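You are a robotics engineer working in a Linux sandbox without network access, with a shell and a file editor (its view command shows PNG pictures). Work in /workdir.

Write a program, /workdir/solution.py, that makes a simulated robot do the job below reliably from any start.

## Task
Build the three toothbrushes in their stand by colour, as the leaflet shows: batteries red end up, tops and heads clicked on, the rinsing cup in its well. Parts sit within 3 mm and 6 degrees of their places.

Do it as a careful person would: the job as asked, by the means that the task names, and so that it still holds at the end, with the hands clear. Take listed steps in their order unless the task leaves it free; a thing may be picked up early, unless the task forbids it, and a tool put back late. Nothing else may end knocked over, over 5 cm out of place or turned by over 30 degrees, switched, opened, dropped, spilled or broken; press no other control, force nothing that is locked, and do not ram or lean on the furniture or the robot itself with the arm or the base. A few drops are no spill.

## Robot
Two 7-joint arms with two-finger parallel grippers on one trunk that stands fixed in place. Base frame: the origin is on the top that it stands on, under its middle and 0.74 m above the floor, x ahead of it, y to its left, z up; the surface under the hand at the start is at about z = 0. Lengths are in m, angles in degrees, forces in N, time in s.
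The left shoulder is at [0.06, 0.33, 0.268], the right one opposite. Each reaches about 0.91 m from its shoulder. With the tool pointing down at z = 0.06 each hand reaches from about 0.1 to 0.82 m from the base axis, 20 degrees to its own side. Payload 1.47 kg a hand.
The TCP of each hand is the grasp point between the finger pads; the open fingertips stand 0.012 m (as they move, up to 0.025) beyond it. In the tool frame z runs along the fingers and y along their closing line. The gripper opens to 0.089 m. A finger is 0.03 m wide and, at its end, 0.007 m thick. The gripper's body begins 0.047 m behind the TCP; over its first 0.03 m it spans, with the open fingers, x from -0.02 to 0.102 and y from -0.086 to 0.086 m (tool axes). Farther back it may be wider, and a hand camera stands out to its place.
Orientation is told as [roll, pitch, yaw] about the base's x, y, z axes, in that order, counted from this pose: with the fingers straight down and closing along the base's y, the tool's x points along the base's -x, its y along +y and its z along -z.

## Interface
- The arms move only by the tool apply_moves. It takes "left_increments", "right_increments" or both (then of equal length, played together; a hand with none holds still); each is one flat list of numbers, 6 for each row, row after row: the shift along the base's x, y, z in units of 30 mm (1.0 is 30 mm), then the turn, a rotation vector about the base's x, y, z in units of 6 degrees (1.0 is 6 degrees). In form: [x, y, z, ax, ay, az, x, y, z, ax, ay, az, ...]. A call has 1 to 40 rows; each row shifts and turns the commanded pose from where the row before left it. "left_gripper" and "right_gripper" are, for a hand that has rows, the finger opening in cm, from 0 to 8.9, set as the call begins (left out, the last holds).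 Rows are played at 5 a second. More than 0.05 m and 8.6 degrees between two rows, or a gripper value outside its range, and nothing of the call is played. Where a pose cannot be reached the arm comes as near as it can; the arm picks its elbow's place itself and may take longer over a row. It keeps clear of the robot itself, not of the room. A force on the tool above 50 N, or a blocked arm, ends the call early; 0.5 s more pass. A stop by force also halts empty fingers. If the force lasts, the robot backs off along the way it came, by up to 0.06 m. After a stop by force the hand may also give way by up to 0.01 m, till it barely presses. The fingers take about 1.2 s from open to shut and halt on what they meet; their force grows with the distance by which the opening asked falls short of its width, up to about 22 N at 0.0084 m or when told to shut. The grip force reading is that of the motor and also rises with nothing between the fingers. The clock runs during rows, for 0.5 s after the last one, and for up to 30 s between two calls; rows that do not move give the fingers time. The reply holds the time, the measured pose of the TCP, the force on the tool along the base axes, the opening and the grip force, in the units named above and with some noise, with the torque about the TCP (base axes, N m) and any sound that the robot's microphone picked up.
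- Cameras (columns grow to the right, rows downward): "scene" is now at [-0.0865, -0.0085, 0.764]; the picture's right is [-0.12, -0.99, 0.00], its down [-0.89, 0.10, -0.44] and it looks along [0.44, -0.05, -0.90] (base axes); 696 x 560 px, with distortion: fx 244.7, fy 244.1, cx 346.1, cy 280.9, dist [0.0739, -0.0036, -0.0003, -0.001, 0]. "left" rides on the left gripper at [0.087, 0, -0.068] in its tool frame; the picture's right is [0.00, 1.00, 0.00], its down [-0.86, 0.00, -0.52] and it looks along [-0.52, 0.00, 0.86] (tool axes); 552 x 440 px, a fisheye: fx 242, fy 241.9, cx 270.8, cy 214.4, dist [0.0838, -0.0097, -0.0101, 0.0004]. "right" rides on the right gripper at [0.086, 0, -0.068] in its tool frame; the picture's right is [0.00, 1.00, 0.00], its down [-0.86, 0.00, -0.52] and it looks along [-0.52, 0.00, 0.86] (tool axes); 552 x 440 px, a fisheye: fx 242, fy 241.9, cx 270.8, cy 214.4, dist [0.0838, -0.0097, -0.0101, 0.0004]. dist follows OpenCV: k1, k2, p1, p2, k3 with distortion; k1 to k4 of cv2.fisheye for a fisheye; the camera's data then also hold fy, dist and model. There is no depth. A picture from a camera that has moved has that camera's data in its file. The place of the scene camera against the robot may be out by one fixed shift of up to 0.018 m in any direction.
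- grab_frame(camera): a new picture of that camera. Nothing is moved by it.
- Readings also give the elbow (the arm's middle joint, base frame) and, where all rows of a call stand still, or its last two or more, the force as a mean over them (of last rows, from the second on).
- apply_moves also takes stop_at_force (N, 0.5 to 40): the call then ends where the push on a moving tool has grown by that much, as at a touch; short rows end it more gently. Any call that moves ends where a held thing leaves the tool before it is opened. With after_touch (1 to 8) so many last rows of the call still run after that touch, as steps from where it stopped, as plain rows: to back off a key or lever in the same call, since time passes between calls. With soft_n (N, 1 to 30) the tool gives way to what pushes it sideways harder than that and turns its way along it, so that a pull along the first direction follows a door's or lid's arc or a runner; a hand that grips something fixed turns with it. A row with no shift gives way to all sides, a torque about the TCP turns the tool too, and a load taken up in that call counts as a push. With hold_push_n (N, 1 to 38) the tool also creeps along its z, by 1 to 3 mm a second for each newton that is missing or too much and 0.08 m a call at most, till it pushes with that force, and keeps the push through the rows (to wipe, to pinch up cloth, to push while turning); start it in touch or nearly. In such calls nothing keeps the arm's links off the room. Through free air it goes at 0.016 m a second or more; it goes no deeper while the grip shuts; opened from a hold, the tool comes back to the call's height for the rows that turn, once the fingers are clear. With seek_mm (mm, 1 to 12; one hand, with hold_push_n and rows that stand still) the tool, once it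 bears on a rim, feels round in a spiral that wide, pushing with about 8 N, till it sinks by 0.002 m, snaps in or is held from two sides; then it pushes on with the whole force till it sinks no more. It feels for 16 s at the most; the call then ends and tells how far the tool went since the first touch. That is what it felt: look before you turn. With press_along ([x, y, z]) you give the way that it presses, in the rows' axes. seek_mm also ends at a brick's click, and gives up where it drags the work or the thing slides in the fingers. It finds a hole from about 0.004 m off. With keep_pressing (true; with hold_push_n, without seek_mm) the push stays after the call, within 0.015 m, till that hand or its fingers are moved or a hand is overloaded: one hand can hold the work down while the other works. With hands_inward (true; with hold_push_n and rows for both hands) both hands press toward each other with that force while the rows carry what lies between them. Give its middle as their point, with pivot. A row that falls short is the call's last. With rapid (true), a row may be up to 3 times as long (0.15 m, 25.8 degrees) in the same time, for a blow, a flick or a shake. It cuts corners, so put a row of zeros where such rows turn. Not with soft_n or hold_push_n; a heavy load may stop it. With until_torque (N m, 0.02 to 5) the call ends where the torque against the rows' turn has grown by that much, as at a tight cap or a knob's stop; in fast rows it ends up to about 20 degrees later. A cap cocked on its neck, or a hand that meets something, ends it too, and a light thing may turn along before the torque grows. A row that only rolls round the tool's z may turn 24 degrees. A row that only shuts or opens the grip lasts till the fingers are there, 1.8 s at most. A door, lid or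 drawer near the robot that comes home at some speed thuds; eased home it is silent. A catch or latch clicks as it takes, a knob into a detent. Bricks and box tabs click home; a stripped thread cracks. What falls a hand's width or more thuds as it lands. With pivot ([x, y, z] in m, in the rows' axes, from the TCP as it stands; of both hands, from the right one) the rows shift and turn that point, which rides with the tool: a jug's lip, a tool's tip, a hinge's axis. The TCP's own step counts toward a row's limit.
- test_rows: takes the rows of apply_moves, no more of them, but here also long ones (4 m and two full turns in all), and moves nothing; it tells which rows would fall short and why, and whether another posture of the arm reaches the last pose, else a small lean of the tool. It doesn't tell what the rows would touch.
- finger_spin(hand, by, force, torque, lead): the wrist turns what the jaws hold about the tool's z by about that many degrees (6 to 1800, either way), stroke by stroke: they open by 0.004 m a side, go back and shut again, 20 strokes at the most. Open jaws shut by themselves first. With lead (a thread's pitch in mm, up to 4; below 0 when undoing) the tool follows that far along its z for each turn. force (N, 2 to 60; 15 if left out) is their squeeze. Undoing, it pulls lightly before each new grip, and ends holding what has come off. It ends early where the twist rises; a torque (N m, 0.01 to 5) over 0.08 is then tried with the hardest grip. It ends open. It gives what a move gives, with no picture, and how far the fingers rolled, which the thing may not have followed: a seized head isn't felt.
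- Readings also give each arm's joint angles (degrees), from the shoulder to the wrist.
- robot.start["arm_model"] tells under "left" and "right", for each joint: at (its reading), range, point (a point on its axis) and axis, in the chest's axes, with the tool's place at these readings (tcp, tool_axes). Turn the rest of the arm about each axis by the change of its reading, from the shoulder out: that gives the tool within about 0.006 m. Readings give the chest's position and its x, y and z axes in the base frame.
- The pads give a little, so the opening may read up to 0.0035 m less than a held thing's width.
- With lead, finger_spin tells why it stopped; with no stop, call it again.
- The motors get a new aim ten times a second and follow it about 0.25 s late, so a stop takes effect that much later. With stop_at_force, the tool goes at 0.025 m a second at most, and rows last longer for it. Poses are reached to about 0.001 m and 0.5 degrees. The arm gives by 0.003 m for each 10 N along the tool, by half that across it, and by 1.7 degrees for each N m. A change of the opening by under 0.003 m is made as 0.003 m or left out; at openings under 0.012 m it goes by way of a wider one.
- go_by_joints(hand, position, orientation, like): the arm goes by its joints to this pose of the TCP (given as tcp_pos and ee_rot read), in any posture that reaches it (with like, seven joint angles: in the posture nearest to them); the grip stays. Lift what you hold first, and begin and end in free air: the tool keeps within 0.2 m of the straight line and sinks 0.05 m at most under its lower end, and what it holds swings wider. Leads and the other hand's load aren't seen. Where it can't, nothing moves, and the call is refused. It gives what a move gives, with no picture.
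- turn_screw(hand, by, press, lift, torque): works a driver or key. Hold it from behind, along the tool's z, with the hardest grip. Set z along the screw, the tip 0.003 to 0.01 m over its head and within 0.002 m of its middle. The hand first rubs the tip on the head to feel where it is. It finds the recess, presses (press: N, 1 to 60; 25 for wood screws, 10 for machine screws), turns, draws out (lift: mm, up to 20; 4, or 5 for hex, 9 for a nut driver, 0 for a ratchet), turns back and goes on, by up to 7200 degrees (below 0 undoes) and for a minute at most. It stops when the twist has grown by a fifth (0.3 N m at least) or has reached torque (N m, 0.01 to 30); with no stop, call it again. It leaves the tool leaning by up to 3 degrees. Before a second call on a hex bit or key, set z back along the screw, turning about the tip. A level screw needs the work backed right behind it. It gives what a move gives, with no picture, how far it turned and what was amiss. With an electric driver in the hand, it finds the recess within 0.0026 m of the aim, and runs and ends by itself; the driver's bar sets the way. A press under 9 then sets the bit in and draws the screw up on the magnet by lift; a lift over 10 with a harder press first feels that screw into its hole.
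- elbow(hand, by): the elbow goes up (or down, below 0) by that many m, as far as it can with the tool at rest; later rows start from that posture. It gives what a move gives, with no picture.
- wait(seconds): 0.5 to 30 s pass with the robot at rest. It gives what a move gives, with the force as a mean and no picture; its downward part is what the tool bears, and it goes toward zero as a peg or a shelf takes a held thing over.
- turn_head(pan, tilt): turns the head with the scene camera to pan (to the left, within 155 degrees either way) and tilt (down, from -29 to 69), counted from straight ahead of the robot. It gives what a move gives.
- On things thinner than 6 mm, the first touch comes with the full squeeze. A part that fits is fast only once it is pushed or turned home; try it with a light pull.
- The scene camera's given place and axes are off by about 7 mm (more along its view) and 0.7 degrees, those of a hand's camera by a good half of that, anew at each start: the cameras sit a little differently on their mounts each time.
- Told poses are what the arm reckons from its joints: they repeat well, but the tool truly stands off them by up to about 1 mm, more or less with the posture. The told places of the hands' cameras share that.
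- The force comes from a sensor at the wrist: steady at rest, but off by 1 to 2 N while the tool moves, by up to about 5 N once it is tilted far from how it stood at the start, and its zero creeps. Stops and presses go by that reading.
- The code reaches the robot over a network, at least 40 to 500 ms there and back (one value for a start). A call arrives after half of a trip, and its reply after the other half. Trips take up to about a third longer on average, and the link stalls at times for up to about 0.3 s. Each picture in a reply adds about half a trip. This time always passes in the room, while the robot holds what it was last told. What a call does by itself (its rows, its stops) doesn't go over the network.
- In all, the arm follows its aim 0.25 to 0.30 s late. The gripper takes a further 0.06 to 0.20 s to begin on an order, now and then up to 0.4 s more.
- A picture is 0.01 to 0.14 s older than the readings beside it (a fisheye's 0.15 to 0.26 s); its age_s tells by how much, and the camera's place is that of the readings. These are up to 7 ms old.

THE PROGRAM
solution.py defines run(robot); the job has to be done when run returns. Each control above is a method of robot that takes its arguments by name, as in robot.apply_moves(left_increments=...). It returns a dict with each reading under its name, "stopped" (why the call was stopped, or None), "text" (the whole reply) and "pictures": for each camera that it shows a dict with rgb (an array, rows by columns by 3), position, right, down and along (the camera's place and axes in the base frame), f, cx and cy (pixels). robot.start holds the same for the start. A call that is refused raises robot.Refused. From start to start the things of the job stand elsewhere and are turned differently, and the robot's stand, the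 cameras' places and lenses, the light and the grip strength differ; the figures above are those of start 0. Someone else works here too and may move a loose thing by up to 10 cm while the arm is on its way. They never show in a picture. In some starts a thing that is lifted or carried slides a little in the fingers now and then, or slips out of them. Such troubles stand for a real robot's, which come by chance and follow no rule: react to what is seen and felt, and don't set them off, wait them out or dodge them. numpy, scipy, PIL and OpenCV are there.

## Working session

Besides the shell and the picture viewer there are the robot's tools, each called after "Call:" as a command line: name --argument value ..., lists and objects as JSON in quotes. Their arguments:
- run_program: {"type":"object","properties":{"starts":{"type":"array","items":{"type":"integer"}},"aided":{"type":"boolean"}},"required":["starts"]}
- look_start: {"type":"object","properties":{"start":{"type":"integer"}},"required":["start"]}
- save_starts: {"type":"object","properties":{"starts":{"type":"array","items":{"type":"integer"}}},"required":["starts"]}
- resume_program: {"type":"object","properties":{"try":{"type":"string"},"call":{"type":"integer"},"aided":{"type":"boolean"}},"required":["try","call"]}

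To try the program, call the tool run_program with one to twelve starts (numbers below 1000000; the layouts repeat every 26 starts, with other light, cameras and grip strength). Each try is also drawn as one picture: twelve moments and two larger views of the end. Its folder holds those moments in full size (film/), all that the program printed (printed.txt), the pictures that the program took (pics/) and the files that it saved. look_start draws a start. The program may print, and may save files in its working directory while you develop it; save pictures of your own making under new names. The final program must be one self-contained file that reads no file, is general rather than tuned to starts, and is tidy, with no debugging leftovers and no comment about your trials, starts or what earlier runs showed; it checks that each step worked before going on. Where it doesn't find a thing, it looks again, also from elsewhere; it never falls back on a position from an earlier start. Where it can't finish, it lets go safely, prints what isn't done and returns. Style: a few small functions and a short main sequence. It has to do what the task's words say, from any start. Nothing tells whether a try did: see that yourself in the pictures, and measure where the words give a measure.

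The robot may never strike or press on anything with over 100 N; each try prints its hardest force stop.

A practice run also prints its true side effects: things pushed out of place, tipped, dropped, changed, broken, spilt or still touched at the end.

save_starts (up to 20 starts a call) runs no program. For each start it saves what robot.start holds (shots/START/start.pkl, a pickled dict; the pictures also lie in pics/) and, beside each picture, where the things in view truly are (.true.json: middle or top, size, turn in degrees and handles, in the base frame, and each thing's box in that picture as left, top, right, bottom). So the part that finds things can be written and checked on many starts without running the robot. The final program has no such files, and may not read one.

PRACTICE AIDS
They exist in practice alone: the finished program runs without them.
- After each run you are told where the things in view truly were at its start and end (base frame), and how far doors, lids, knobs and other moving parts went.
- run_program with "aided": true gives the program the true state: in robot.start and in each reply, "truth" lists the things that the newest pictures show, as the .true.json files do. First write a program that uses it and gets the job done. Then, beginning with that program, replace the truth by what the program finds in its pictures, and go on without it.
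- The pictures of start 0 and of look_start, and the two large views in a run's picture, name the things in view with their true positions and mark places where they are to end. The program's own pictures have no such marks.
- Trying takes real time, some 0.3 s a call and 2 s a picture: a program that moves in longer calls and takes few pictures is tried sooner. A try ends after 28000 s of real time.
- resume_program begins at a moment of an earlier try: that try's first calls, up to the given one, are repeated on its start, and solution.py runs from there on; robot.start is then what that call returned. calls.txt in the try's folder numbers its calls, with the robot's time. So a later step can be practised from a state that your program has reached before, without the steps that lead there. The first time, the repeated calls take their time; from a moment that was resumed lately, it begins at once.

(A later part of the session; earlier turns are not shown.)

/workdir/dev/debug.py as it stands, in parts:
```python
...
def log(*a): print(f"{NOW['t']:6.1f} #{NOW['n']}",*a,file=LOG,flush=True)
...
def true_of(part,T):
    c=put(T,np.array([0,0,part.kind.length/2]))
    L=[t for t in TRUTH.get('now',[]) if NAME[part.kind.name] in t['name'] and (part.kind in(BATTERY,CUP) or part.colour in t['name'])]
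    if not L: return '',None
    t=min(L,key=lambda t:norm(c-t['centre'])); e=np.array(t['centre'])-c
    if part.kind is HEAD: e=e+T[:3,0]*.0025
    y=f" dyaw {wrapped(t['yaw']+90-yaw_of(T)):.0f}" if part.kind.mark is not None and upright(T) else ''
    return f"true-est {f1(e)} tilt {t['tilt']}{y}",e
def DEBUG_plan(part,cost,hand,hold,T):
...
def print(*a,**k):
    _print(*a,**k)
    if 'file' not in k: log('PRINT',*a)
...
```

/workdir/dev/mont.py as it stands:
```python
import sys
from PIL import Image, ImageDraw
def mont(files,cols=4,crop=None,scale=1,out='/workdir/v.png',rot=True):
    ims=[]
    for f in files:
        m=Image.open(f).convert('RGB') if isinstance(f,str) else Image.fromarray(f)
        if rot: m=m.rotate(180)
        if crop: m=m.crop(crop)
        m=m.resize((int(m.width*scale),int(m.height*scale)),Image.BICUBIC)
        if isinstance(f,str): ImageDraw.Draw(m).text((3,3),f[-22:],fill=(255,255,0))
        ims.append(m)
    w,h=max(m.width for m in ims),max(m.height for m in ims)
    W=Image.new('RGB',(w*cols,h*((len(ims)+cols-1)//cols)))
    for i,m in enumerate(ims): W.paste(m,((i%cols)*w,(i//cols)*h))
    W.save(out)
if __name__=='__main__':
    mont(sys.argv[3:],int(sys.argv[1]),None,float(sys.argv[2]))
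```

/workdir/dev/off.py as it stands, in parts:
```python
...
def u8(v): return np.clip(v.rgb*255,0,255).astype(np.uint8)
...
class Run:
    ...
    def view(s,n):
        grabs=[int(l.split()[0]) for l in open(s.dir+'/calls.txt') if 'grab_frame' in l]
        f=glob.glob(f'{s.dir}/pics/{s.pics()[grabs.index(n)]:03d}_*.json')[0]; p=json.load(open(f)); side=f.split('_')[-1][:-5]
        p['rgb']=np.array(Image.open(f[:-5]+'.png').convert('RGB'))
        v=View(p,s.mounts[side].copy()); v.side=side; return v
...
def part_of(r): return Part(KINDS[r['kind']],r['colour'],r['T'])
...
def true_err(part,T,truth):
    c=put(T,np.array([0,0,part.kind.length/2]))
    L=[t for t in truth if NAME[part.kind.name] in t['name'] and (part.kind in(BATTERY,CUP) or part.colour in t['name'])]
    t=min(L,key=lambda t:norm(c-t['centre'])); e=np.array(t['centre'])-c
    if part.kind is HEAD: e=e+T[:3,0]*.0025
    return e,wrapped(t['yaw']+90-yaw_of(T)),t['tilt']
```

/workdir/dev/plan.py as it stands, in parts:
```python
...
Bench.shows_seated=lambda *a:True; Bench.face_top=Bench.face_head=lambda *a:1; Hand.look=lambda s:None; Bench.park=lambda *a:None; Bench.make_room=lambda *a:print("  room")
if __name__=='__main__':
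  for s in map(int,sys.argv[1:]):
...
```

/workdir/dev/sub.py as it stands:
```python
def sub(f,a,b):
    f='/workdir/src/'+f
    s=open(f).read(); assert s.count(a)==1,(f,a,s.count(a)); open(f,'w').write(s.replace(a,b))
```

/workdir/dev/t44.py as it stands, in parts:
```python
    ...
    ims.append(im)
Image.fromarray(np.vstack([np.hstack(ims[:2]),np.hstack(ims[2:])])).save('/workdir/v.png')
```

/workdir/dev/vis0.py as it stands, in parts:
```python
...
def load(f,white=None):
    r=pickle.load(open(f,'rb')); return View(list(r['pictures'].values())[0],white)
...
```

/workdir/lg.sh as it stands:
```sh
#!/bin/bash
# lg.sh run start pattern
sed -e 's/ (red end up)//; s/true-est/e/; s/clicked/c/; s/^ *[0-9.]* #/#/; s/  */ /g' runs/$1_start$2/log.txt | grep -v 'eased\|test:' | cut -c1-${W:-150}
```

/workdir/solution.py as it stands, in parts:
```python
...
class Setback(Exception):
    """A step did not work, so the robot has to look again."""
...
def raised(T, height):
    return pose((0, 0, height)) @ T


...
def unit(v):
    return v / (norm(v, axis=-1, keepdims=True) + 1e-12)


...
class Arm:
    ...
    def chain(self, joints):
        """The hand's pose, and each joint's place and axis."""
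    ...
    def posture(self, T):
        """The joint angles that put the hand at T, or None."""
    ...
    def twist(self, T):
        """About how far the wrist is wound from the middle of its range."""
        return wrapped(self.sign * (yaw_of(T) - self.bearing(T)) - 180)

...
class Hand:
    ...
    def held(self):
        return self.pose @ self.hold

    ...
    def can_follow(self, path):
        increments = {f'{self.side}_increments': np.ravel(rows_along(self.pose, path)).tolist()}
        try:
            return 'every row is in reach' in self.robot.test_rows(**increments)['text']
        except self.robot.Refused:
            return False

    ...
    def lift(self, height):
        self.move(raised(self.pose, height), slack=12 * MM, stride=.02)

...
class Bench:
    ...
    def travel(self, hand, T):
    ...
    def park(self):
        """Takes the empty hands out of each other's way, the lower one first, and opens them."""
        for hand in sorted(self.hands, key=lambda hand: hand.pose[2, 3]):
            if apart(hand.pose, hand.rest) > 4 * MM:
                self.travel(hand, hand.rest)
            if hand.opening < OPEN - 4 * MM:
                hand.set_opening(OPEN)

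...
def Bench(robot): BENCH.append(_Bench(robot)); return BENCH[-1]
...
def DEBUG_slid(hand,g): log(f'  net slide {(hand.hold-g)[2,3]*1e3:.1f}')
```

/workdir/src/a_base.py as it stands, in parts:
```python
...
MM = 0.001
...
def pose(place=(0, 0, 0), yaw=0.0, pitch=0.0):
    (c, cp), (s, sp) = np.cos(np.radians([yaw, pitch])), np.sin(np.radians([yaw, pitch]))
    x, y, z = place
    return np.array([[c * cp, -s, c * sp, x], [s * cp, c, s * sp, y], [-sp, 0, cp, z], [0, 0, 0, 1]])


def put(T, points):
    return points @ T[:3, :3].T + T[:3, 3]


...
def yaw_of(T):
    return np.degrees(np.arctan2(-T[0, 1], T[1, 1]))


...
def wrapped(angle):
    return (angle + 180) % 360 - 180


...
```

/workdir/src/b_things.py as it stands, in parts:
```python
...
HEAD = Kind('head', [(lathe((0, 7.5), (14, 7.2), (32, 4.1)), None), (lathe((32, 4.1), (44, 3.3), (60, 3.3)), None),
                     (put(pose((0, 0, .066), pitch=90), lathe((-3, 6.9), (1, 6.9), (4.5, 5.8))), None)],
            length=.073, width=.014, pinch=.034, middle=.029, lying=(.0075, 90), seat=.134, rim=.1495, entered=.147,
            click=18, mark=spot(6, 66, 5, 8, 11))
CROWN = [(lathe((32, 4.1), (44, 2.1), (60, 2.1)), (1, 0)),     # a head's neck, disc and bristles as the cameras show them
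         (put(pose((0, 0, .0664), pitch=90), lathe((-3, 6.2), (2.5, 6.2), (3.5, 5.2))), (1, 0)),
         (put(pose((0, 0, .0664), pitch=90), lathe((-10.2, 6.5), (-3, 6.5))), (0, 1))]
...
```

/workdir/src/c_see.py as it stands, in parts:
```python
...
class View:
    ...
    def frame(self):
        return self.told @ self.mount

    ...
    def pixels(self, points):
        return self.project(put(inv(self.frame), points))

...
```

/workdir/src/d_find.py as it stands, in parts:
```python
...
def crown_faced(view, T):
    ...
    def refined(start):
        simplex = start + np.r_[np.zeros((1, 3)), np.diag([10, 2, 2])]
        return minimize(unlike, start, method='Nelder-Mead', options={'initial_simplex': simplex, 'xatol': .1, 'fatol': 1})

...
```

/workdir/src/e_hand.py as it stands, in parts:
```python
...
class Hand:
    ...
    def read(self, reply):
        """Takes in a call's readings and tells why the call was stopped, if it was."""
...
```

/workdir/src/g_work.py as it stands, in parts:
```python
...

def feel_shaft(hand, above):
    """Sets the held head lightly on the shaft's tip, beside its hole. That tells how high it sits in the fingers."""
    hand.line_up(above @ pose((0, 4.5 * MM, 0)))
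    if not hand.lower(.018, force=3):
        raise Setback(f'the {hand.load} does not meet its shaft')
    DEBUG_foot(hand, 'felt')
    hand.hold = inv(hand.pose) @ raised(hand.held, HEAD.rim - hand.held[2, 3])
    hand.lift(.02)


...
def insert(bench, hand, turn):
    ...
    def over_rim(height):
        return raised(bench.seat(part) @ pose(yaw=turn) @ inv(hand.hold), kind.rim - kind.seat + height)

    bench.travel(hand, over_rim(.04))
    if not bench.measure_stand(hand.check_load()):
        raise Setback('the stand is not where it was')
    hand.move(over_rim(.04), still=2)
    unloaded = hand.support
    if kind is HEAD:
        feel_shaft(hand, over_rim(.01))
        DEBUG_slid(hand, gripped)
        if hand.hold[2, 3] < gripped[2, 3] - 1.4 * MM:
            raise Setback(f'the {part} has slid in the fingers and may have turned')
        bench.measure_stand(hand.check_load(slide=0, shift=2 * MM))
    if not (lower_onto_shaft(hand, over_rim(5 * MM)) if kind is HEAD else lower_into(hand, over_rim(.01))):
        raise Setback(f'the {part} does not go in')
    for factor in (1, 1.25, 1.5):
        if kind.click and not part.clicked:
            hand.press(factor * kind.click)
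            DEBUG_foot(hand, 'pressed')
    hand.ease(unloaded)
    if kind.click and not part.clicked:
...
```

Call:
run_program --starts '[138,149,153,179,164]' --aided true

```text
start 138: the program ran to its end; ended at 1619 s after 904 calls; force stops 0; side effects: none; picture: runs/042_start138/film.png
truly, at the start (base frame, m): toothbrush stand middle [0.226, 0.132, 0.015], turned 140.0 degrees; rinsing cup middle [0.336, -0.335, 0.041], turned -132.0 degrees; blue brush grip middle [0.336, 0.304, 0.037], turned -108.0 degrees; battery middle [0.125, -0.179, 0.025], turned 115.0 degrees; pink brush grip middle [0.497, 0.326, 0.037], turned 91.0 degrees; battery middle [0.521, -0.064, 0.025], turned -38.0 degrees; green brush grip middle [0.232, 0.499, 0.037], turned -99.0 degrees; battery middle [0.406, 0.051, 0.025], turned 66.0 degrees; blue motor top middle [0.48, 0.404, 0.014], turned 138.0 degrees; blue brush head middle [0.408, -0.183, 0.054], turned -99.0 degrees; pink motor top middle [0.446, 0.233, 0.014], turned 105.0 degrees; pink brush head middle [0.4, -0.232, 0.054], turned -99.0 degrees; green motor top middle [0.361, 0.382, 0.014], turned -116.0 degrees; green brush head middle [0.416, -0.133, 0.054], turned -99.0 degrees; leaflet middle [0.66, 0.115, 0.133], turned -90.0 degrees; parts block middle [0.382, -0.179, 0.016], turned -99.0 degrees
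truly, at the end (base frame, m): toothbrush stand middle [0.226, 0.132, 0.015], turned 140.0 degrees; rinsing cup middle [0.154, 0.188, 0.051], turned 113.0 degrees; blue brush grip middle [0.297, 0.067, 0.047], turned -146.0 degrees; pink brush grip middle [0.251, 0.105, 0.047], turned 34.0 degrees; green brush grip middle [0.206, 0.143, 0.047], turned 171.0 degrees; blue motor top middle [0.297, 0.067, 0.113], turned 141.0 degrees; blue brush head middle [0.299, 0.068, 0.171], turned 140.0 degrees; pink motor top middle [0.251, 0.105, 0.113], turned 139.0 degrees; pink brush head middle [0.252, 0.107, 0.171], turned 140.0 degrees; green motor top middle [0.206, 0.143, 0.113], turned 140.0 degrees; green brush head middle [0.207, 0.145, 0.171], turned 140.0 degrees
the blue top slipped out of the fingers; looking again
the green head has slid in the fingers and may have turned; looking again
the fingers did not close on the yellow cup; looking again
the toothbrushes are built and the cup is in its well

start 149: the program ran to its end; ended at 1586 s after 861 calls; force stops 0; side effects: none; picture: runs/042_start149/film.png
truly, at the start (base frame, m): toothbrush stand middle [0.273, 0.11, 0.015], turned 134.0 degrees; rinsing cup middle [0.135, -0.193, 0.041], turned 158.0 degrees; blue brush grip middle [0.453, 0.239, 0.037], turned -173.0 degrees; battery middle [0.292, -0.084, 0.025], turned -147.0 degrees; pink brush grip middle [0.192, 0.379, 0.037], turned -141.0 degrees; battery middle [0.238, -0.059, 0.025], turned -41.0 degrees; green brush grip middle [0.285, 0.316, 0.037], turned 105.0 degrees; battery middle [0.339, -0.292, 0.025], turned -5.0 degrees; blue motor top middle [0.416, 0.482, 0.014], turned -61.0 degrees; blue brush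 head middle [0.497, -0.168, 0.054], turned -96.0 degrees; pink motor top middle [0.391, 0.302, 0.014], turned 179.0 degrees; pink brush head middle [0.492, -0.218, 0.054], turned -96.0 degrees; green motor top middle [0.438, 0.415, 0.014], turned 89.0 degrees; green brush head middle [0.503, -0.119, 0.054], turned -96.0 degrees; leaflet middle [0.66, 0.094, 0.133], turned -91.0 degrees; parts block middle [0.471, -0.166, 0.016], turned -96.0 degrees
truly, at the end (base frame, m): toothbrush stand middle [0.273, 0.11, 0.015], turned 134.0 degrees; rinsing cup middle [0.208, 0.172, 0.051], turned 3.0 degrees; blue brush grip middle [0.338, 0.037, 0.047], turned 156.0 degrees; pink brush grip middle [0.297, 0.08, 0.047], turned 157.0 degrees; green brush grip middle [0.255, 0.123, 0.047], turned 59.0 degrees; blue motor top middle [0.338, 0.037, 0.113], turned 133.0 degrees; blue brush head middle [0.339, 0.038, 0.171], turned 134.0 degrees; pink motor top middle [0.297, 0.08, 0.113], turned 134.0 degrees; pink brush head middle [0.298, 0.081, 0.171], turned 134.0 degrees; green motor top middle [0.255, 0.123, 0.113], turned 135.0 degrees; green brush head middle [0.257, 0.124, 0.171], turned 134.0 degrees
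the blue top is not where it was; looking again
the pink top slipped out of the fingers; looking again
the pink head has slid in the fingers and may have turned; looking again
the toothbrushes are built and the cup is in its well

start 153: the program ran to its end; ended at 1123 s after 641 calls; force stops 0; side effects: none; picture: runs/042_start153/film.png
truly, at the start (base frame, m): toothbrush stand middle [0.198, -0.153, 0.015], turned 4.0 degrees; rinsing cup middle [0.408, -0.525, 0.041], turned 22.0 degrees; blue brush grip middle [0.276, 0.052, 0.037], turned -27.0 degrees; battery middle [0.299, -0.024, 0.025], turned 134.0 degrees; pink brush grip middle [0.388, 0.195, 0.037], turned -95.0 degrees; battery middle [0.417, -0.449, 0.025], turned 26.0 degrees; green brush grip middle [0.383, 0.148, 0.037], turned 84.0 degrees; battery middle [0.318, -0.243, 0.025], turned 70.0 degrees; blue motor top middle [0.278, 0.273, 0.014], turned -147.0 degrees; blue brush head middle [0.469, -0.272, 0.054], turned -72.0 degrees; pink motor top middle [0.452, 0.104, 0.014], turned 107.0 degrees; pink brush head middle [0.485, -0.319, 0.054], turned -72.0 degrees; green motor top middle [0.146, 0.1, 0.014], turned -41.0 degrees; green brush head middle [0.454, -0.224, 0.054], turned -72.0 degrees; parts block middle [0.444, -0.28, 0.016], turned -72.0 degrees; leaflet middle [0.653, -0.066, 0.133], turned -87.0 degrees
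truly, at the end (base frame, m): toothbrush stand middle [0.198, -0.153, 0.015], turned 4.0 degrees; rinsing cup middle [0.288, -0.142, 0.051], turned 58.0 degrees; blue brush grip middle [0.1, -0.156, 0.047], turned -8.0 degrees; pink brush grip middle [0.16, -0.152, 0.047], turned 0.0 degrees; green brush grip middle [0.219, -0.147, 0.047], turned 72.0 degrees; blue motor top middle [0.1, -0.156, 0.113], turned 4.0 degrees; blue brush head middle [0.1, -0.157, 0.171], turned 4.0 degrees; pink motor top middle [0.16, -0.152, 0.113], turned 4.0 degrees; pink brush head middle [0.16, -0.154, 0.171], turned 4.0 degrees; green motor top middle [0.219, -0.147, 0.113], turned 5.0 degrees; green brush head middle [0.22, -0.148, 0.171], turned 3.0 degrees; parts block middle [0.444, -0.282, 0.016], turned -73.0 degrees
the toothbrushes are built and the cup is in its well

start 179: the program ran to its end; ended at 1166 s after 641 calls; force stops 0; side effects: none; picture: runs/042_start179/film.png
truly, at the start (base frame, m): toothbrush stand middle [0.198, -0.153, 0.015], turned 4.0 degrees; rinsing cup middle [0.408, -0.525, 0.041], turned 22.0 degrees; blue brush grip middle [0.276, 0.052, 0.037], turned -27.0 degrees; battery middle [0.299, -0.024, 0.025], turned 134.0 degrees; pink brush grip middle [0.388, 0.195, 0.037], turned -95.0 degrees; battery middle [0.417, -0.449, 0.025], turned 26.0 degrees; green brush grip middle [0.383, 0.148, 0.037], turned 84.0 degrees; battery middle [0.318, -0.243, 0.025], turned 70.0 degrees; blue motor top middle [0.278, 0.273, 0.014], turned -147.0 degrees; blue brush head middle [0.469, -0.272, 0.054], turned -72.0 degrees; pink motor top middle [0.452, 0.104, 0.014], turned 107.0 degrees; pink brush head middle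 [0.485, -0.319, 0.054], turned -72.0 degrees; green motor top middle [0.146, 0.1, 0.014], turned -41.0 degrees; green brush head middle [0.454, -0.224, 0.054], turned -72.0 degrees; parts block middle [0.444, -0.28, 0.016], turned -72.0 degrees; leaflet middle [0.653, -0.066, 0.133], turned -87.0 degrees
truly, at the end (base frame, m): toothbrush stand middle [0.198, -0.153, 0.015], turned 4.0 degrees; rinsing cup middle [0.288, -0.142, 0.051], turned 57.0 degrees; blue brush grip middle [0.1, -0.155, 0.047], turned -22.0 degrees; pink brush grip middle [0.16, -0.151, 0.047], turned -1.0 degrees; green brush grip middle [0.22, -0.147, 0.047], turned 74.0 degrees; blue motor top middle [0.1, -0.155, 0.113], turned 4.0 degrees; blue brush head middle [0.1, -0.157, 0.171], turned 4.0 degrees; pink motor top middle [0.16, -0.151, 0.113], turned 5.0 degrees; pink brush head middle [0.16, -0.153, 0.171], turned 4.0 degrees; green motor top middle [0.22, -0.147, 0.113], turned 5.0 degrees; green brush head middle [0.22, -0.149, 0.171], turned 4.0 degrees; parts block middle [0.444, -0.281, 0.016], turned -72.0 degrees
the toothbrushes are built and the cup is in its well

start 164: the program ran to its end; ended at 1325 s after 774 calls; force stops 0; side effects: none; picture: runs/042_start164/film.png
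truly, at the start (base frame, m): toothbrush stand middle [0.226, 0.132, 0.015], turned 140.0 degrees; rinsing cup middle [0.336, -0.335, 0.041], turned -132.0 degrees; blue brush grip middle [0.336, 0.304, 0.037], turned -108.0 degrees; battery middle [0.125, -0.179, 0.025], turned 115.0 degrees; pink brush grip middle [0.497, 0.326, 0.037], turned 91.0 degrees; battery middle [0.521, -0.064, 0.025], turned -38.0 degrees; green brush grip middle [0.232, 0.499, 0.037], turned -99.0 degrees; battery middle [0.406, 0.051, 0.025], turned 66.0 degrees; blue motor top middle [0.48, 0.404, 0.014], turned 138.0 degrees; blue brush head middle [0.408, -0.183, 0.054], turned -99.0 degrees; pink motor top middle [0.446, 0.233, 0.014], turned 105.0 degrees; pink brush head middle [0.4, -0.232, 0.054], turned -99.0 degrees; green motor top middle [0.361, 0.382, 0.014], turned -116.0 degrees; green brush head middle [0.416, -0.133, 0.054], turned -99.0 degrees; leaflet middle [0.66, 0.115, 0.133], turned -90.0 degrees; parts block middle [0.382, -0.179, 0.016], turned -99.0 degrees
truly, at the end (base frame, m): toothbrush stand middle [0.226, 0.132, 0.015], turned 140.0 degrees; rinsing cup middle [0.154, 0.188, 0.051], turned 98.0 degrees; blue brush grip middle [0.298, 0.066, 0.047], turned -148.0 degrees; pink brush grip middle [0.251, 0.106, 0.047], turned 35.0 degrees; green brush grip middle [0.206, 0.143, 0.047], turned 162.0 degrees; blue motor top middle [0.298, 0.066, 0.113], turned 138.0 degrees; blue brush head middle [0.299, 0.068, 0.171], turned 136.0 degrees; pink motor top middle [0.251, 0.106, 0.113], turned 140.0 degrees; pink brush head middle [0.252, 0.107, 0.171], turned 140.0 degrees; green motor top middle [0.206, 0.143, 0.113], turned 140.0 degrees; green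 brush head middle [0.208, 0.145, 0.171], turned 140.0 degrees
the blue head does not go in; looking again
the toothbrushes are built and the cup is in its well
```

```bash
cd /workdir; grep -H "leant\|other arm" runs/042*/log.txt | sed 's|runs/||; s|/log.txt||; s/  */ /g' | cut -c1-170 | head -20; for s in 138 149 164; do ./lg.sh 042 $s | grep "PLAN yellow"; done; for s in 153 179; do ./lg.sh 042 $s | grep "PLAN blue top\|faced.* top.*76.0)"; done; echo; W=200 ./lg.sh 042 164 | sed -n '/PLAN blue head/,/seated blue head 0.[4-9]/p' | head -70
```

```text
042_start138:1407.2 #779 test: right hand would fall short: row 29, 30, 31, 32, 33, 34 (row 29: the arm would meet the other arm; short by 0.006 m and 1.0 degrees; no cle
042_start138:1407.3 #780 test: right hand would fall short: row 30, 31, 32, 33, 34 (row 30: the arm would meet the other arm; short by 0.007 m and 0.0 degrees; no clear p
042_start138:1413.4 #783 test: right hand would fall short: row 34 (row 34: the arm would meet the other arm; short by 0.108 m and 0.0 degrees; no clear posture reaches t
042_start138:1507.1 #837 test: right hand would fall short: row 26, 27, 28, 29, 30, 31, 32, 33, 34 (row 26: the arm would meet the other arm; short by 0.004 m and 0.0 deg
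042_start138:1507.2 #838 test: right hand would fall short: row 22, 23, 24, 25, 26, 27, 28, 29, 30, 31, 32, 33, 34 (row 22: the arm would meet the other arm; short by 0.0
042_start138:1513.3 #841 test: right hand would fall short: row 34 (row 34: the arm would meet the other arm; short by 0.105 m and 0.0 degrees; another posture of the arm
042_start153: 80.7 #56 test: left hand would fall short: row 16, 17 (row 16: the arm would meet the other arm; short by 0.029 m and 0.0 degrees; no clear posture reaches 
042_start153: 80.7 #57 test: left hand would fall short: row 16, 17 (row 16: the arm would meet the other arm; short by 0.021 m and 2.0 degrees; another posture of the ar
042_start153: 80.7 #58 test: left hand would fall short: row 16 (row 16: the arm would meet the other arm; short by 0.027 m and 5.0 degrees; another posture of the arm re
042_start153: 500.1 #283 test: right hand would fall short: row 21, 22, 23, 24, 25, 26, 27, 28, 29, 30, 31, 32, 33, 34 (row 21: the arm would meet the other arm; short by
042_start153: 500.1 #284 test: right hand would fall short: row 22, 23, 24, 25, 26, 27, 28, 29, 30, 31, 32, 33, 34 (row 22: the arm would meet the other arm; short by 0.0
042_start153: 500.1 #285 test: right hand would fall short: row 24, 25, 26, 27, 28, 29, 30, 31, 32, 33, 34 (row 24: the arm would meet the other arm; short by 0.041 m and
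042_start153: 500.2 #286 test: right hand would fall short: row 21, 22, 23, 24, 25, 26, 27, 28, 29, 30, 31, 32, 33, 34 (row 21: the arm would meet the other arm; short by
042_start164:1221.1 #711 test: right hand would fall short: row 30, 31, 32, 33, 34 (row 30: the arm would meet the other arm; short by 0.004 m and 0.0 degrees; no clear p
042_start164:1221.2 #712 test: right hand would fall short: row 30, 31, 32, 33, 34 (row 30: the arm would meet the other arm; short by 0.009 m and 1.0 degrees; no clear p
042_start164:1227.5 #715 test: right hand would fall short: row 34 (row 34: the arm would meet the other arm; short by 0.117 m and 0.0 degrees; no clear posture reaches t
042_start179: 83.8 #56 test: left hand would fall short: row 16, 17 (row 16: the arm would meet the other arm; short by 0.029 m and 0.0 degrees; no clear posture reaches 
042_start179: 83.8 #57 test: left hand would fall short: row 16, 17 (row 16: the arm would meet the other arm; short by 0.019 m and 2.0 degrees; another posture of the ar
042_start179: 83.8 #58 test: left hand would fall short: row 16 (row 16: the arm would meet the other arm; short by 0.025 m and 4.0 degrees; another posture of the arm re
042_start179: 523.7 #285 test: right hand would fall short: row 21, 22, 23, 24, 25, 26, 27, 28, 29, 30, 31, 32, 33, 34 (row 21: the arm would meet the other arm; short by
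#759 PLAN yellow cup right cost 3.5 from (33.9 -33.4 7.4) tw -36 p -20 to (32.1 23.7 7.4) tw 135 p -20
#784 PLAN yellow cup right cost 43.0 from (32.0 24.0 7.5) tw 140 p -0 to (15.4 18.6 8.5) tw 150 p -0
#842 PLAN yellow cup right cost 54.3 from (27.8 29.0 7.5) tw 146 p -0 to (15.3 18.5 8.5) tw 150 p -0
#781 PLAN yellow cup right cost 2.8 from (13.9 -19.1 7.4) tw 10 p -20 to (32.1 23.7 7.4) tw 135 p -20
#802 PLAN yellow cup left cost 2.3 from (32.0 24.0 7.5) tw -26 p -0 to (20.9 17.1 8.5) tw -29 p -0
#691 PLAN yellow cup right cost 3.5 from (33.9 -33.1 7.4) tw -35 p -20 to (32.1 23.7 7.4) tw 135 p -20
#716 PLAN yellow cup right cost 45.1 from (32.0 24.0 7.5) tw 125 p -0 to (15.5 19.0 8.5) tw 150 p -0
#236 PLAN blue top left cost 2.1 from (29.2 28.2 3.2) tw 33 p -20 to (32.6 29.0 3.2) tw 54 p -20
#255 PLAN blue top left cost 3.9 from (31.5 27.2 3.0) tw 117 p 55 to (32.0 33.6 3.7) tw 58 p -39
#287 PLAN blue top right cost 22.8 from (31.6 31.9 4.4) tw 55 p 20 to (9.8 -15.4 12.0) tw 148 p 20
#324 faced blue top 0.49 (99.6 -156.6 76.0) e (1.4 0.6 0.0) tilt 0 dyaw -0
#391 faced pink top 0.64 (159.3 -152.9 76.0) e (0.7 0.9 0.0) tilt 0 dyaw -1
#466 faced green top 0.94 (218.9 -149.0 76.0) e (0.1 2.0 0.0) tilt 0 dyaw -1
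#238 PLAN blue top left cost 2.1 from (29.4 28.3 3.2) tw 33 p -20 to (32.6 29.0 3.2) tw 54 p -20
#257 PLAN blue top left cost 3.9 from (31.5 27.2 3.0) tw 117 p 55 to (32.0 33.6 3.7) tw 58 p -39
#291 PLAN blue top right cost 19.2 from (31.7 31.6 4.4) tw -164 p -20 to (9.8 -15.4 12.0) tw -43 p -20
#328 faced blue top 0.47 (100.4 -156.9 76.0) e (0.6 0.9 0.0) tilt 0 dyaw -1
#395 faced pink top 0.60 (160.0 -152.8 76.0) e (-0.0 0.8 0.0) tilt 0 dyaw -0
#473 faced green top 0.87 (219.6 -148.8 76.0) e (0.4 0.8 0.0) tilt 0 dyaw -1

#433 PLAN blue head right cost 6.9 from (40.9 -18.1 6.2) tw -148 p -0 to (29.8 6.8 17.8) tw 9 p -0
#438 relocated blue head 0.58 (408.1 -181.0 18.0) e (2.3 -2.4 -0.5) tilt 0 dyaw 0
#446 held 0.57 o 13.6 slid (-1.0 -0.4 0.2) e (-0.4 -2.7 -0.1) tilt 1 dyaw 0
#446 stand 0.82 (-0.9 -0.1) -0.0
#453 felt foot (300.2 66.3 145.7) Fz 1.6 o 13.6
#454 net slide 4.0
#456 held 0.50 o 13.6 slid (1.5 1.9 -0.0) e (-1.8 -4.1 -3.9) tilt 1 dyaw 0
#456 stand 0.83 (0.2 -0.1) -0.0
#462 lowered foot (296.6 68.2 154.0) Fz 1.4 o 13.6
#465 lowered foot (296.2 67.5 153.8) Fz 1.1 o 13.6
#470 lowered foot (297.9 69.6 149.7) Fz 1.7 o 13.6
#473 lowered foot (295.6 66.4 154.2) Fz 1.2 o 13.6
#480 lowered foot (300.0 71.1 149.6) Fz 1.6 o 13.6
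#483 lowered foot (298.5 66.9 153.9) Fz 1.2 o 13.6
#486 lowered foot (295.2 68.7 154.3) Fz 1.6 o 13.6
#492 lowered foot (299.0 67.6 149.6) Fz 1.5 o 13.6
#499 lowered foot (296.3 69.1 154.0) Fz 1.8 o 13.6
#502 lowered foot (297.0 65.9 153.9) Fz 1.3 o 13.6
#508 lowered foot (294.4 68.4 154.4) Fz 1.3 o 13.6
#511 lowered foot (299.9 69.3 149.9) Fz 1.9 o 13.6
#514 lowered foot (297.6 71.4 149.8) Fz 1.6 o 13.6
#515 PRINT the blue head does not go in; looking again
#517 PLAN blue head right cost 0.5 from (29.6 6.9 26.4) tw 10 p 0 to (39.9 -0.2 3.9) tw 14 p 0
#520 set foot (399.7 0.8 4.1) Fz 1.4 o 13.6
#552 fallen blue head 0.89 taken False (397.0 -0.3 -0.8) (0.0 0.0) e (1.1 1.7 0.3) tilt 0 dyaw 100
#552 found blue head (397.0 -0.2 0.0) (0.0 0.0) e (0.2 -2.5 -0.5) tilt 0 dyaw -13
#559 stand 0.88 (1.6 1.1) -0.2
#559 seated blue head 0.00 0.00 (297.9 68.4 134.0) e (99.5 -71.3 -134.5) tilt 0 dyaw -20
#568 faced blue head 0.95 (397.0 -0.2 0.0) e (-0.1 -2.2 -0.5) tilt 0 dyaw -3
#569 PLAN blue head right cost 0.0 from (39.7 -0.0 4.4) tw 12 p -0 to (29.8 6.8 17.8) tw 10 p -0
#575 relocated blue head 0.68 (397.5 -0.3 0.0) e (-0.6 -2.1 -0.5) tilt 0 dyaw -3
#583 held 0.65 o 13.2 slid (-1.5 -0.4 -1.3) e (0.2 -1.9 1.8) tilt 1 dyaw -4
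#583 stand 0.81 (-0.8 -0.1) 0.2
#587 felt foot (300.6 66.1 148.8) Fz 1.2 o 13.2
#588 net slide -0.6
#590 held 0.61 o 13.2 slid (-0.2 0.4 0.0) e (0.7 -2.2 1.1) tilt 0 dyaw -4
#590 stand 0.83 (-0.1 -0.2) -0.0
#596 lowered foot (297.1 68.5 144.7) Fz 1.5 o 13.2
#597 txt: heard: snap
#597 pressed foot (299.1 72.0 133.5) Fz 17.6 o 13.2
#606 stand 0.79 (-0.3 0.1) 0.0
#606 seated blue head 0.53 0.35 (297.7 68.5 133.2) e (-0.4 -2.4 1.3) tilt 0 dyaw -4
```

```bash
cd /workdir && grep -H "faced.* head" runs/037*/log.txt runs/04*/log.txt | sed 's|runs/||; s|/log.txt:||; s/  */ /g; s/true-est//' | awk '{print $1,$5,$7,$NF}' | tr '\n' ';'; cat > dev/t45.py <<'EOF'
from off import *
def views_of(name,tag,kind):
    R=Run(name); log=open(R.dir+'/log.txt').read().split('\n')
    refused=[int(l.split('#')[1].split()[0]) for l in log if 'REFUSED' in l]
    for r in R.rec:
        if r['tag']==tag and r.get('kind')==kind:
            n=r['pic']-sum(x<r['pic'] for x in refused)
            yield R,r,R.view(n)
if __name__=='__main__':
    ims=[]
    for name in ('042_start164','042_start138','042_start149','041_start1007'):
        for R,r,v in views_of(name,'faced','head'):
            p=part_of(r); e,dy,_=true_err(p,r['T'],r['truth']); print(name,v.side,round(r['score'],2),round(dy,1),e*1e3,put(inv(r['T']),v.frame[:3,3])*1e3)
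            m=v.pixels(put(r['T'],CROWN[1][0].mean(0)[None]))[0].round().astype(int)
            ims.append(cv2.resize(u8(v)[m[1]-35:m[1]+35,m[0]-35:m[0]+35],None,fx=5,fy=5,interpolation=cv2.INTER_CUBIC))
    Image.fromarray(np.hstack(ims)).save('/workdir/v.png')
EOF
python3 dev/t45.py
```

```text
037_start471477.2 head (440.0 1;037_start481035.6 head (436.7 -0;037_start481362.9 head (400.0 1;037_start721853.7 head (228.6 -0;037_start721989.8 head (228.5 1;037_start722125.9 head (228.7 1;037_start722597.4 head (228.4 1;037_start722733.7 head (228.7 1;037_start722872.5 head (228.7 1;037_start73 blue 0.97 -1;037_start731211.0 head (440.0 -1;037_start741180.5 head (280.0 1;037_start741549.8 head (360.0 -0;037_start751089.2 head (286.4 -0;037_start751163.7 head (286.4 0;037_start751303.0 head (201.3 1;041_start10011214.4 head (319.7 -1;041_start10011333.7 head (320.3 -1;041_start10011516.3 head (320.3 0;041_start10011631.3 head (321.3 0;041_start10071566.2 head (201.6 -2;042_start1381280.1 head (319.9 0;042_start1491292.2 head (201.5 -0;042_start164 blue 0.95 -3;042_start164 left 0.95 -2.7 [-0.06 -2.17 -0.5 ] [  3.4   -3.81 187.53]
042_start138 left 0.95 0.3 [-0.55  1.72 -0.5 ] [  4.07   4.41 225.99]
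042_start149 right 0.94 -0.5 [-2.66  0.08 -0.5 ] [ -3.79  -6.65 189.71]
041_start1007 right 0.92 -1.6 [-1.74 -0.04 -0.5 ] [ -1.23   1.63 189.42]
```

View /workdir/v.png

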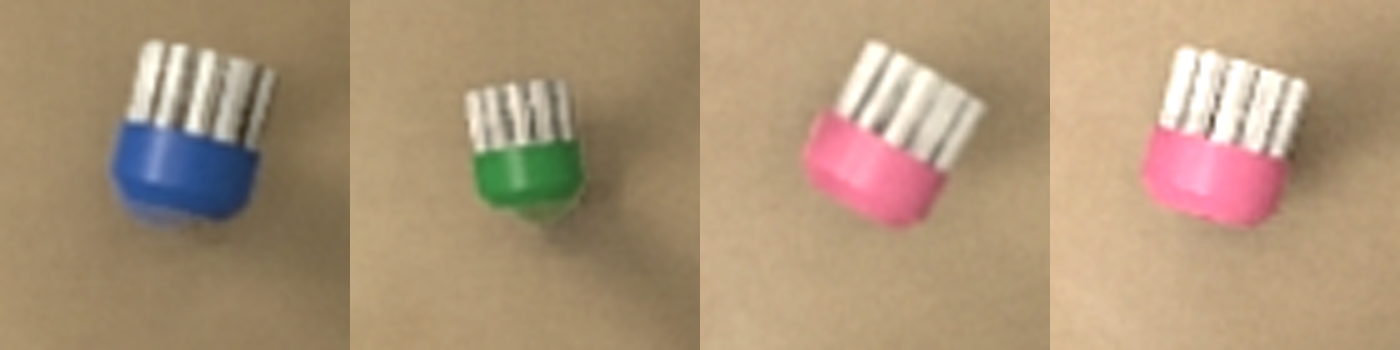

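```bash
cd /workdir && cat > dev/t46.py <<'EOF'
from t45 import *
import t45
D=[]
for name in sorted(os.path.basename(d) for d in glob.glob('/workdir/runs/037*')+glob.glob('/workdir/runs/04[12]*')):
    try:
        for R,r,v in views_of(name,'faced','head'):
            if norm(put(inv(r['T']),v.frame[:3,3])[:2])>.03: print('skip',name); continue
            e,dy,tilt=true_err(part_of(r),r['T'],r['truth'])
            if tilt<2: D.append((name,v,r['T'],yaw_of(r['T'])+dy))
    except Exception as ex: print(name,ex)
def faced2(view,T,CR,solid,sigma=.8):
    middle = put(T, CROWN[1][0].mean(0)[None])
    ppm=MM * view.picture['f'] / norm(middle - view.frame[:3, 3])
    half = int(17 * ppm)
    corner, size = view.pixels(middle)[0].round() - half, (2 * half + 1,) * 2
    rgb = cv2.getRectSubPix(view.rgb, size, tuple(corner + half)).reshape(-1, 3)
    tones = rgb / (rgb.sum(1, keepdims=True) + .05)
    def unlike(guess):
        canvas = np.zeros((*np.multiply(size, 8), 2), np.float32)
        P=T @ pose((*guess[1:]*MM/ppm*solid,0),yaw=guess[0])
        pieces = [(put(P, points), paint) for points, paint in CR]
        for points, paint in sorted(pieces, key=lambda piece: -norm(piece[0].mean(0) - view.frame[:3, 3])):
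            pixels = (view.pixels(points) - corner - guess[1:]*(1-solid)) * 8 + 3.5
            cv2.fillConvexPoly(canvas, cv2.convexHull(np.int32(pixels * 16)), paint, shift=4)
        drawing = cv2.GaussianBlur(cv2.resize(canvas, size, interpolation=cv2.INTER_AREA), (0, 0), sigma).reshape(-1, 2)
        drawing = np.c_[drawing, 1 - drawing.sum(1)]
        body, bristles, _ = paints = np.linalg.lstsq(drawing, tones, rcond=None)[0]
        return (drawing @ paints - tones).var(0).sum() / tones.var(0).sum() + (np.ptp(bristles) > .6 * np.ptp(body))
    def refined(start):
        simplex = start + np.r_[np.zeros((1, 3)), np.diag([10, 2, 2])]
        return minimize(unlike, start, method='Nelder-Mead', options={'initial_simplex': simplex, 'xatol': .1, 'fatol': 1})
    shifts = np.linspace(-.3, .3, 5) * half
    starts = sorted(np.array(list(product((-10,20), shifts, shifts))), key=unlike)
    best = min(map(refined, starts[:5]), key=lambda result: result.fun)
    return yaw_of(T)+best.x[0], 1 - best.fun
foot=[(HEAD.pieces[0][0],(1,0))]
print(len(D))
for tag,CR,solid in (('old',CROWN,0),('old solid',CROWN,1),('foot',foot+CROWN,0),('foot solid',foot+CROWN,1)):
    out=np.array([(wrapped(y-a),s) for n,v,T,y in D for a,s in [faced2(v,T,CR,solid)]])
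    print(tag,'rms %.2f max %.1f like %.3f'%(np.sqrt((out[:,0]**2).mean()),abs(out[:,0]).max(),out[:,1].mean()),np.round(out[:,0],1).tolist())
EOF
python3 dev/t46.py
```

```text
24
old rms 0.89 max 2.2 like 0.909 [0.8, -0.5, 0.8, 0.0, 0.7, 0.7, 1.0, 0.5, 0.8, -0.7, -0.6, 0.9, -0.4, -0.3, -0.2, 1.5, -0.7, -1.3, -0.3, 0.3, -1.6, 0.4, -0.8, -2.2]
old solid rms 0.91 max 2.3 like 0.907 [0.9, -0.8, 0.7, 0.1, 1.0, 0.8, 1.0, 0.5, 0.8, -1.2, -0.6, 1.2, -0.8, -0.4, -0.3, 1.4, -0.3, -1.0, 0.6, 0.4, -1.3, 0.4, -0.3, -2.3]
foot rms 0.99 max 2.3 like 0.900 [0.8, 0.2, 0.8, -0.5, -0.1, 0.5, -0.5, -0.9, -0.1, -0.5, -0.6, -0.5, -0.8, 0.1, -0.2, 0.9, -2.3, -2.2, -0.8, -0.7, -1.9, 0.4, -0.8, 1.6]
foot solid rms 0.85 max 2.4 like 0.900 [0.9, -0.2, -0.1, -0.9, 0.1, 0.7, -0.0, 0.2, -0.4, -0.3, -0.6, -0.4, -0.6, -0.0, -0.3, 0.6, -2.4, -1.8, -0.4, -0.7, -1.5, 0.4, -1.2, -0.1]
```

```bash
cd /workdir && grep -h "net slide" runs/0[34]*/log.txt | awk '{print $NF}' | sort -n | uniq -c | awk '{printf "%s×%s ",$2,$1}'; cd dev && python3 - <<'EOF'
from sub import sub
sub('g_work.py','''def feel_shaft(hand, above):
    """Sets the held head lightly on the shaft's tip, beside its hole. That tells how high it sits in the fingers."""
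''','''def feel_shaft(hand, above, gripped):
    """Sets the held head lightly on the shaft's tip, beside its hole. That tells whether it has slid since it was gripped."""
''')
sub('g_work.py','''    hand.hold = inv(hand.pose) @ raised(hand.held, HEAD.rim - hand.held[2, 3])
    hand.lift(.02)
''','''    slid = max((hand.pose @ gripped)[2, 3] - HEAD.rim, 0)
    hand.hold[2, 3] = gripped[2, 3] - slid
    DEBUG_slid(hand, gripped)
    hand.lift(.02)
    if slid > 1.4 * MM:
        raise Setback(f'the {hand.load} has slid in the fingers and may have turned')
''')
sub('g_work.py','''        feel_shaft(hand, over_rim(.01))
        DEBUG_slid(hand, gripped)
        if hand.hold[2, 3] < gripped[2, 3] - 1.4 * MM:
            raise Setback(f'the {part} has slid in the fingers and may have turned')
''','''        feel_shaft(hand, over_rim(.01), gripped)
''')
EOF
cd ..; grep -c REFUSED runs/042_start164/log.txt; sed -n '706,720p' runs/042_start164/calls.txt | tr '\n' ';'
cat > dev/x_room.py <<'EOF'

def run(robot):
    first = dict(robot.start)
    import pickle
    full = pickle.load(open('/workdir/shots/8/start.pkl', 'rb')) if 'arm_model' not in first else first
    first['arm_model'] = full['arm_model']
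    class R:
        start = first; Refused = robot.Refused
        def __getattr__(s, n): return getattr(robot, n)
    bench = Bench(R()); L, Rh = bench.hands
    bench.park()
    seat = np.array([.154, .188, 0]); toward = unit(np.array([.06, .33, 0]) - seat)
    def margin():
        out = []
        for tw in (135, 150, 165):
            yaw = min(range(360), key=lambda y: abs(Rh.arm.twist(pose(seat + [0, 0, .085], y)) - tw))
            m = None
            for d in np.arange(-.03, .081, .01):
                p = seat + d * toward
                A, B = pose((.32, .24, .2), yaw), pose(p + [0, 0, .2], yaw)
                way = [Rh.arm.chain(j)[0] for j in np.linspace(Rh.joints, Rh.arm.posture(A), 12)[1:]]
                if not Rh.can_follow(way + [B] + [raised(B, -h) for h in (.03, .06, .09, .115)]): break
                m = round(d * 100)
            out.append(m)
        return out
    print('rest', np.round(L.joints), margin())
    for x, y, z, yaw in ((.20, .56, .40, 170), (.10, .58, .42, 195), (.02, .57, .45, 215)):
        T = pose((x, y, z), yaw)
        bench.travel(L, T)
        print((x, y, z), np.round(L.joints), round(L.arm.twist(T)), margin())
        robot.grab_frame(camera='scene')
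    robot.turn_head(pan=70, tilt=40); robot.grab_frame(camera='scene')
    robot.turn_head(pan=-70, tilt=40); robot.grab_frame(camera='scene')
EOF
(cat src/*.py | grep -v DEBUG_; cat dev/x_room.py) > solution.py
```

```text
-3.5×1 -3.2×2 -2.8×1 -2.7×2 -2.5×4 -2.4×2 -2.3×2 -2.2×2 -1.9×1 -1.4×2 -0.9×1 -0.8×5 -0.7×10 -0.6×14 -0.5×11 -0.4×9 -0.3×6 -0.2×2 -0.1×2 4.0×1 0
706 1210.2 s apply_moves;707 1211.1 s apply_moves;708 1214.0 s go_by_joints;709 1216.8 s go_by_joints;710 1218.6 s apply_moves;711 1221.3 s test_rows;712 1221.5 s test_rows;713 1223.2 s go_by_joints;714 1225.0 s go_by_joints;715 1227.6 s test_rows;716 1227.8 s test_rows;717 1229.7 s apply_moves;718 1232.4 s go_by_joints;719 1235.3 s go_by_joints;720 1236.3 s apply_moves;
```

```bash
cd /workdir && sed -i 's/for x, y, z, yaw in ((.20, .56, .40, 170)/for x, y, z, yaw in ((.24, .20, .60, 145), (.20, .56, .40, 170)/' dev/x_room.py && (cat src/*.py | grep -v DEBUG_; cat dev/x_room.py) > solution.py && python3 - <<'EOF'
import pickle,re
s=open('/workdir/solution.py').read()
d=pickle.load(open('/workdir/shots/8/start.pkl','rb'))
s=s.replace("full = pickle.load(open('/workdir/shots/8/start.pkl', 'rb')) if 'arm_model' not in first else first","full = {'arm_model': %r} if 'arm_model' not in first else first"%d['arm_model'])
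open('/workdir/solution.py','w').write(s)
EOF
python3 -m py_compile solution.py
```

```text
(no output)
```

Call:
resume_program --try "042_start164" --call 710 --aided true

```text
start 164: the program ran to its end; ended at 1240 s after 56 calls; force stops 0; side effects: none; picture: runs/043_start164/film.png
truly, at the start (base frame, m): toothbrush stand middle [0.226, 0.132, 0.015], turned 140.0 degrees; rinsing cup middle [0.336, -0.335, 0.041], turned -132.0 degrees; blue brush grip middle [0.336, 0.304, 0.037], turned -108.0 degrees; battery middle [0.125, -0.179, 0.025], turned 115.0 degrees; pink brush grip middle [0.497, 0.326, 0.037], turned 91.0 degrees; battery middle [0.521, -0.064, 0.025], turned -38.0 degrees; green brush grip middle [0.232, 0.499, 0.037], turned -99.0 degrees; battery middle [0.406, 0.051, 0.025], turned 66.0 degrees; blue motor top middle [0.48, 0.404, 0.014], turned 138.0 degrees; blue brush head middle [0.408, -0.183, 0.054], turned -99.0 degrees; pink motor top middle [0.446, 0.233, 0.014], turned 105.0 degrees; pink brush head middle [0.4, -0.232, 0.054], turned -99.0 degrees; green motor top middle [0.361, 0.382, 0.014], turned -116.0 degrees; green brush head middle [0.416, -0.133, 0.054], turned -99.0 degrees; leaflet middle [0.66, 0.115, 0.133], turned -90.0 degrees; parts block middle [0.382, -0.179, 0.016], turned -99.0 degrees
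truly, at the end (base frame, m): toothbrush stand middle [0.226, 0.132, 0.015], turned 140.0 degrees; rinsing cup middle [0.32, 0.241, 0.041], turned 108.0 degrees; blue brush grip middle [0.298, 0.066, 0.047], turned -148.0 degrees; battery middle [0.252, 0.106, 0.071], turned 48.0 degrees; pink brush grip middle [0.251, 0.106, 0.047], turned 35.0 degrees; battery middle [0.297, 0.067, 0.071], turned 0.0 degrees; green brush grip middle [0.206, 0.143, 0.047], turned 162.0 degrees; battery middle [0.206, 0.143, 0.071], turned 55.0 degrees; blue motor top middle [0.298, 0.066, 0.113], turned 138.0 degrees; blue brush head middle [0.299, 0.068, 0.171], turned 136.0 degrees; pink motor top middle [0.251, 0.106, 0.113], turned 140.0 degrees; pink brush head middle [0.252, 0.107, 0.171], turned 140.0 degrees; green motor top middle [0.206, 0.143, 0.113], turned 140.0 degrees; green brush head middle [0.208, 0.145, 0.171], turned 140.0 degrees
rest [-36. -36.   0. 134.   0.  82. -65.] [-3, -3, -3]
(0.24, 0.2, 0.6) [ 37. -21.  -1.  69.  -0. 132.   2.] 1 [4, 4, 4]
(0.2, 0.56, 0.4) [-58. -38.  -1. 121.  -0.  96. -68.] -69 [None, None, None]
(0.1, 0.58, 0.42) [-77. -40.  -2. 119.  -2. 101. -64.] -66 [None, None, None]
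(0.02, 0.57, 0.45) [-95. -39.  -3. 113.  -2. 106. -62.] -64 [None, None, None]
```

```bash
cd /workdir && cat final.sh && ./final.sh && wc -l solution.py && grep -n -i -E "DEBUG|truth|open\(" solution.py; python3 -c "import ast;ast.parse(open('solution.py').read());print('ok')"; ls src dev
```

```text
#!/bin/bash
cd /workdir; cat src/*.py | grep -v DEBUG_ > solution.py; python3 -m py_compile solution.py; wc solution.py; date
 1333  8204 65116 solution.py
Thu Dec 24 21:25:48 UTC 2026
1333 solution.py
ok
dev:
arm.py
cal0.py
chk.py
col.py
collect.py
debug.py
dropkinds.py
drops.py
faced_heads.pkl
hand.py
hand2.py
heads.pkl
held_heads.pkl
lib0.py
lib1.py
m0.pkl
meas.py
mont.py
off.py
p2.py
p3.py
p4.py
p5.py
plan.py
prof.py
room.py
st.py
sub.py
t1.py
t10.py
t11.py
t12.py
t13.py
t14.py
t15.py
t16.py
t17.py
t18.py
t18b.py
t19.py
t2.py
t20.py
t21.py
t22.py
t23.py
t24.py
t25.py
t26.py
t27.py
t28.py
t29.py
t3.py
t30.py
t31.py
t32.py
t33.pkl
t33.py
t34.py
t35.py
t36.py
t37.py
t38.py
t39.py
t4.py
t40.py
t41.py
t42.py
t43.py
t44.py
t45.py
t46.py
t5.py
t6.py
t7.py
t8.py
t9.py
vis0.py
x_elbow.py
x_face.py
x_j.py
x_m.py
x_room.py

src:
a_base.py
b_things.py
c_see.py
d_find.py
e_hand.py
f_bench.py
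g_work.py
```

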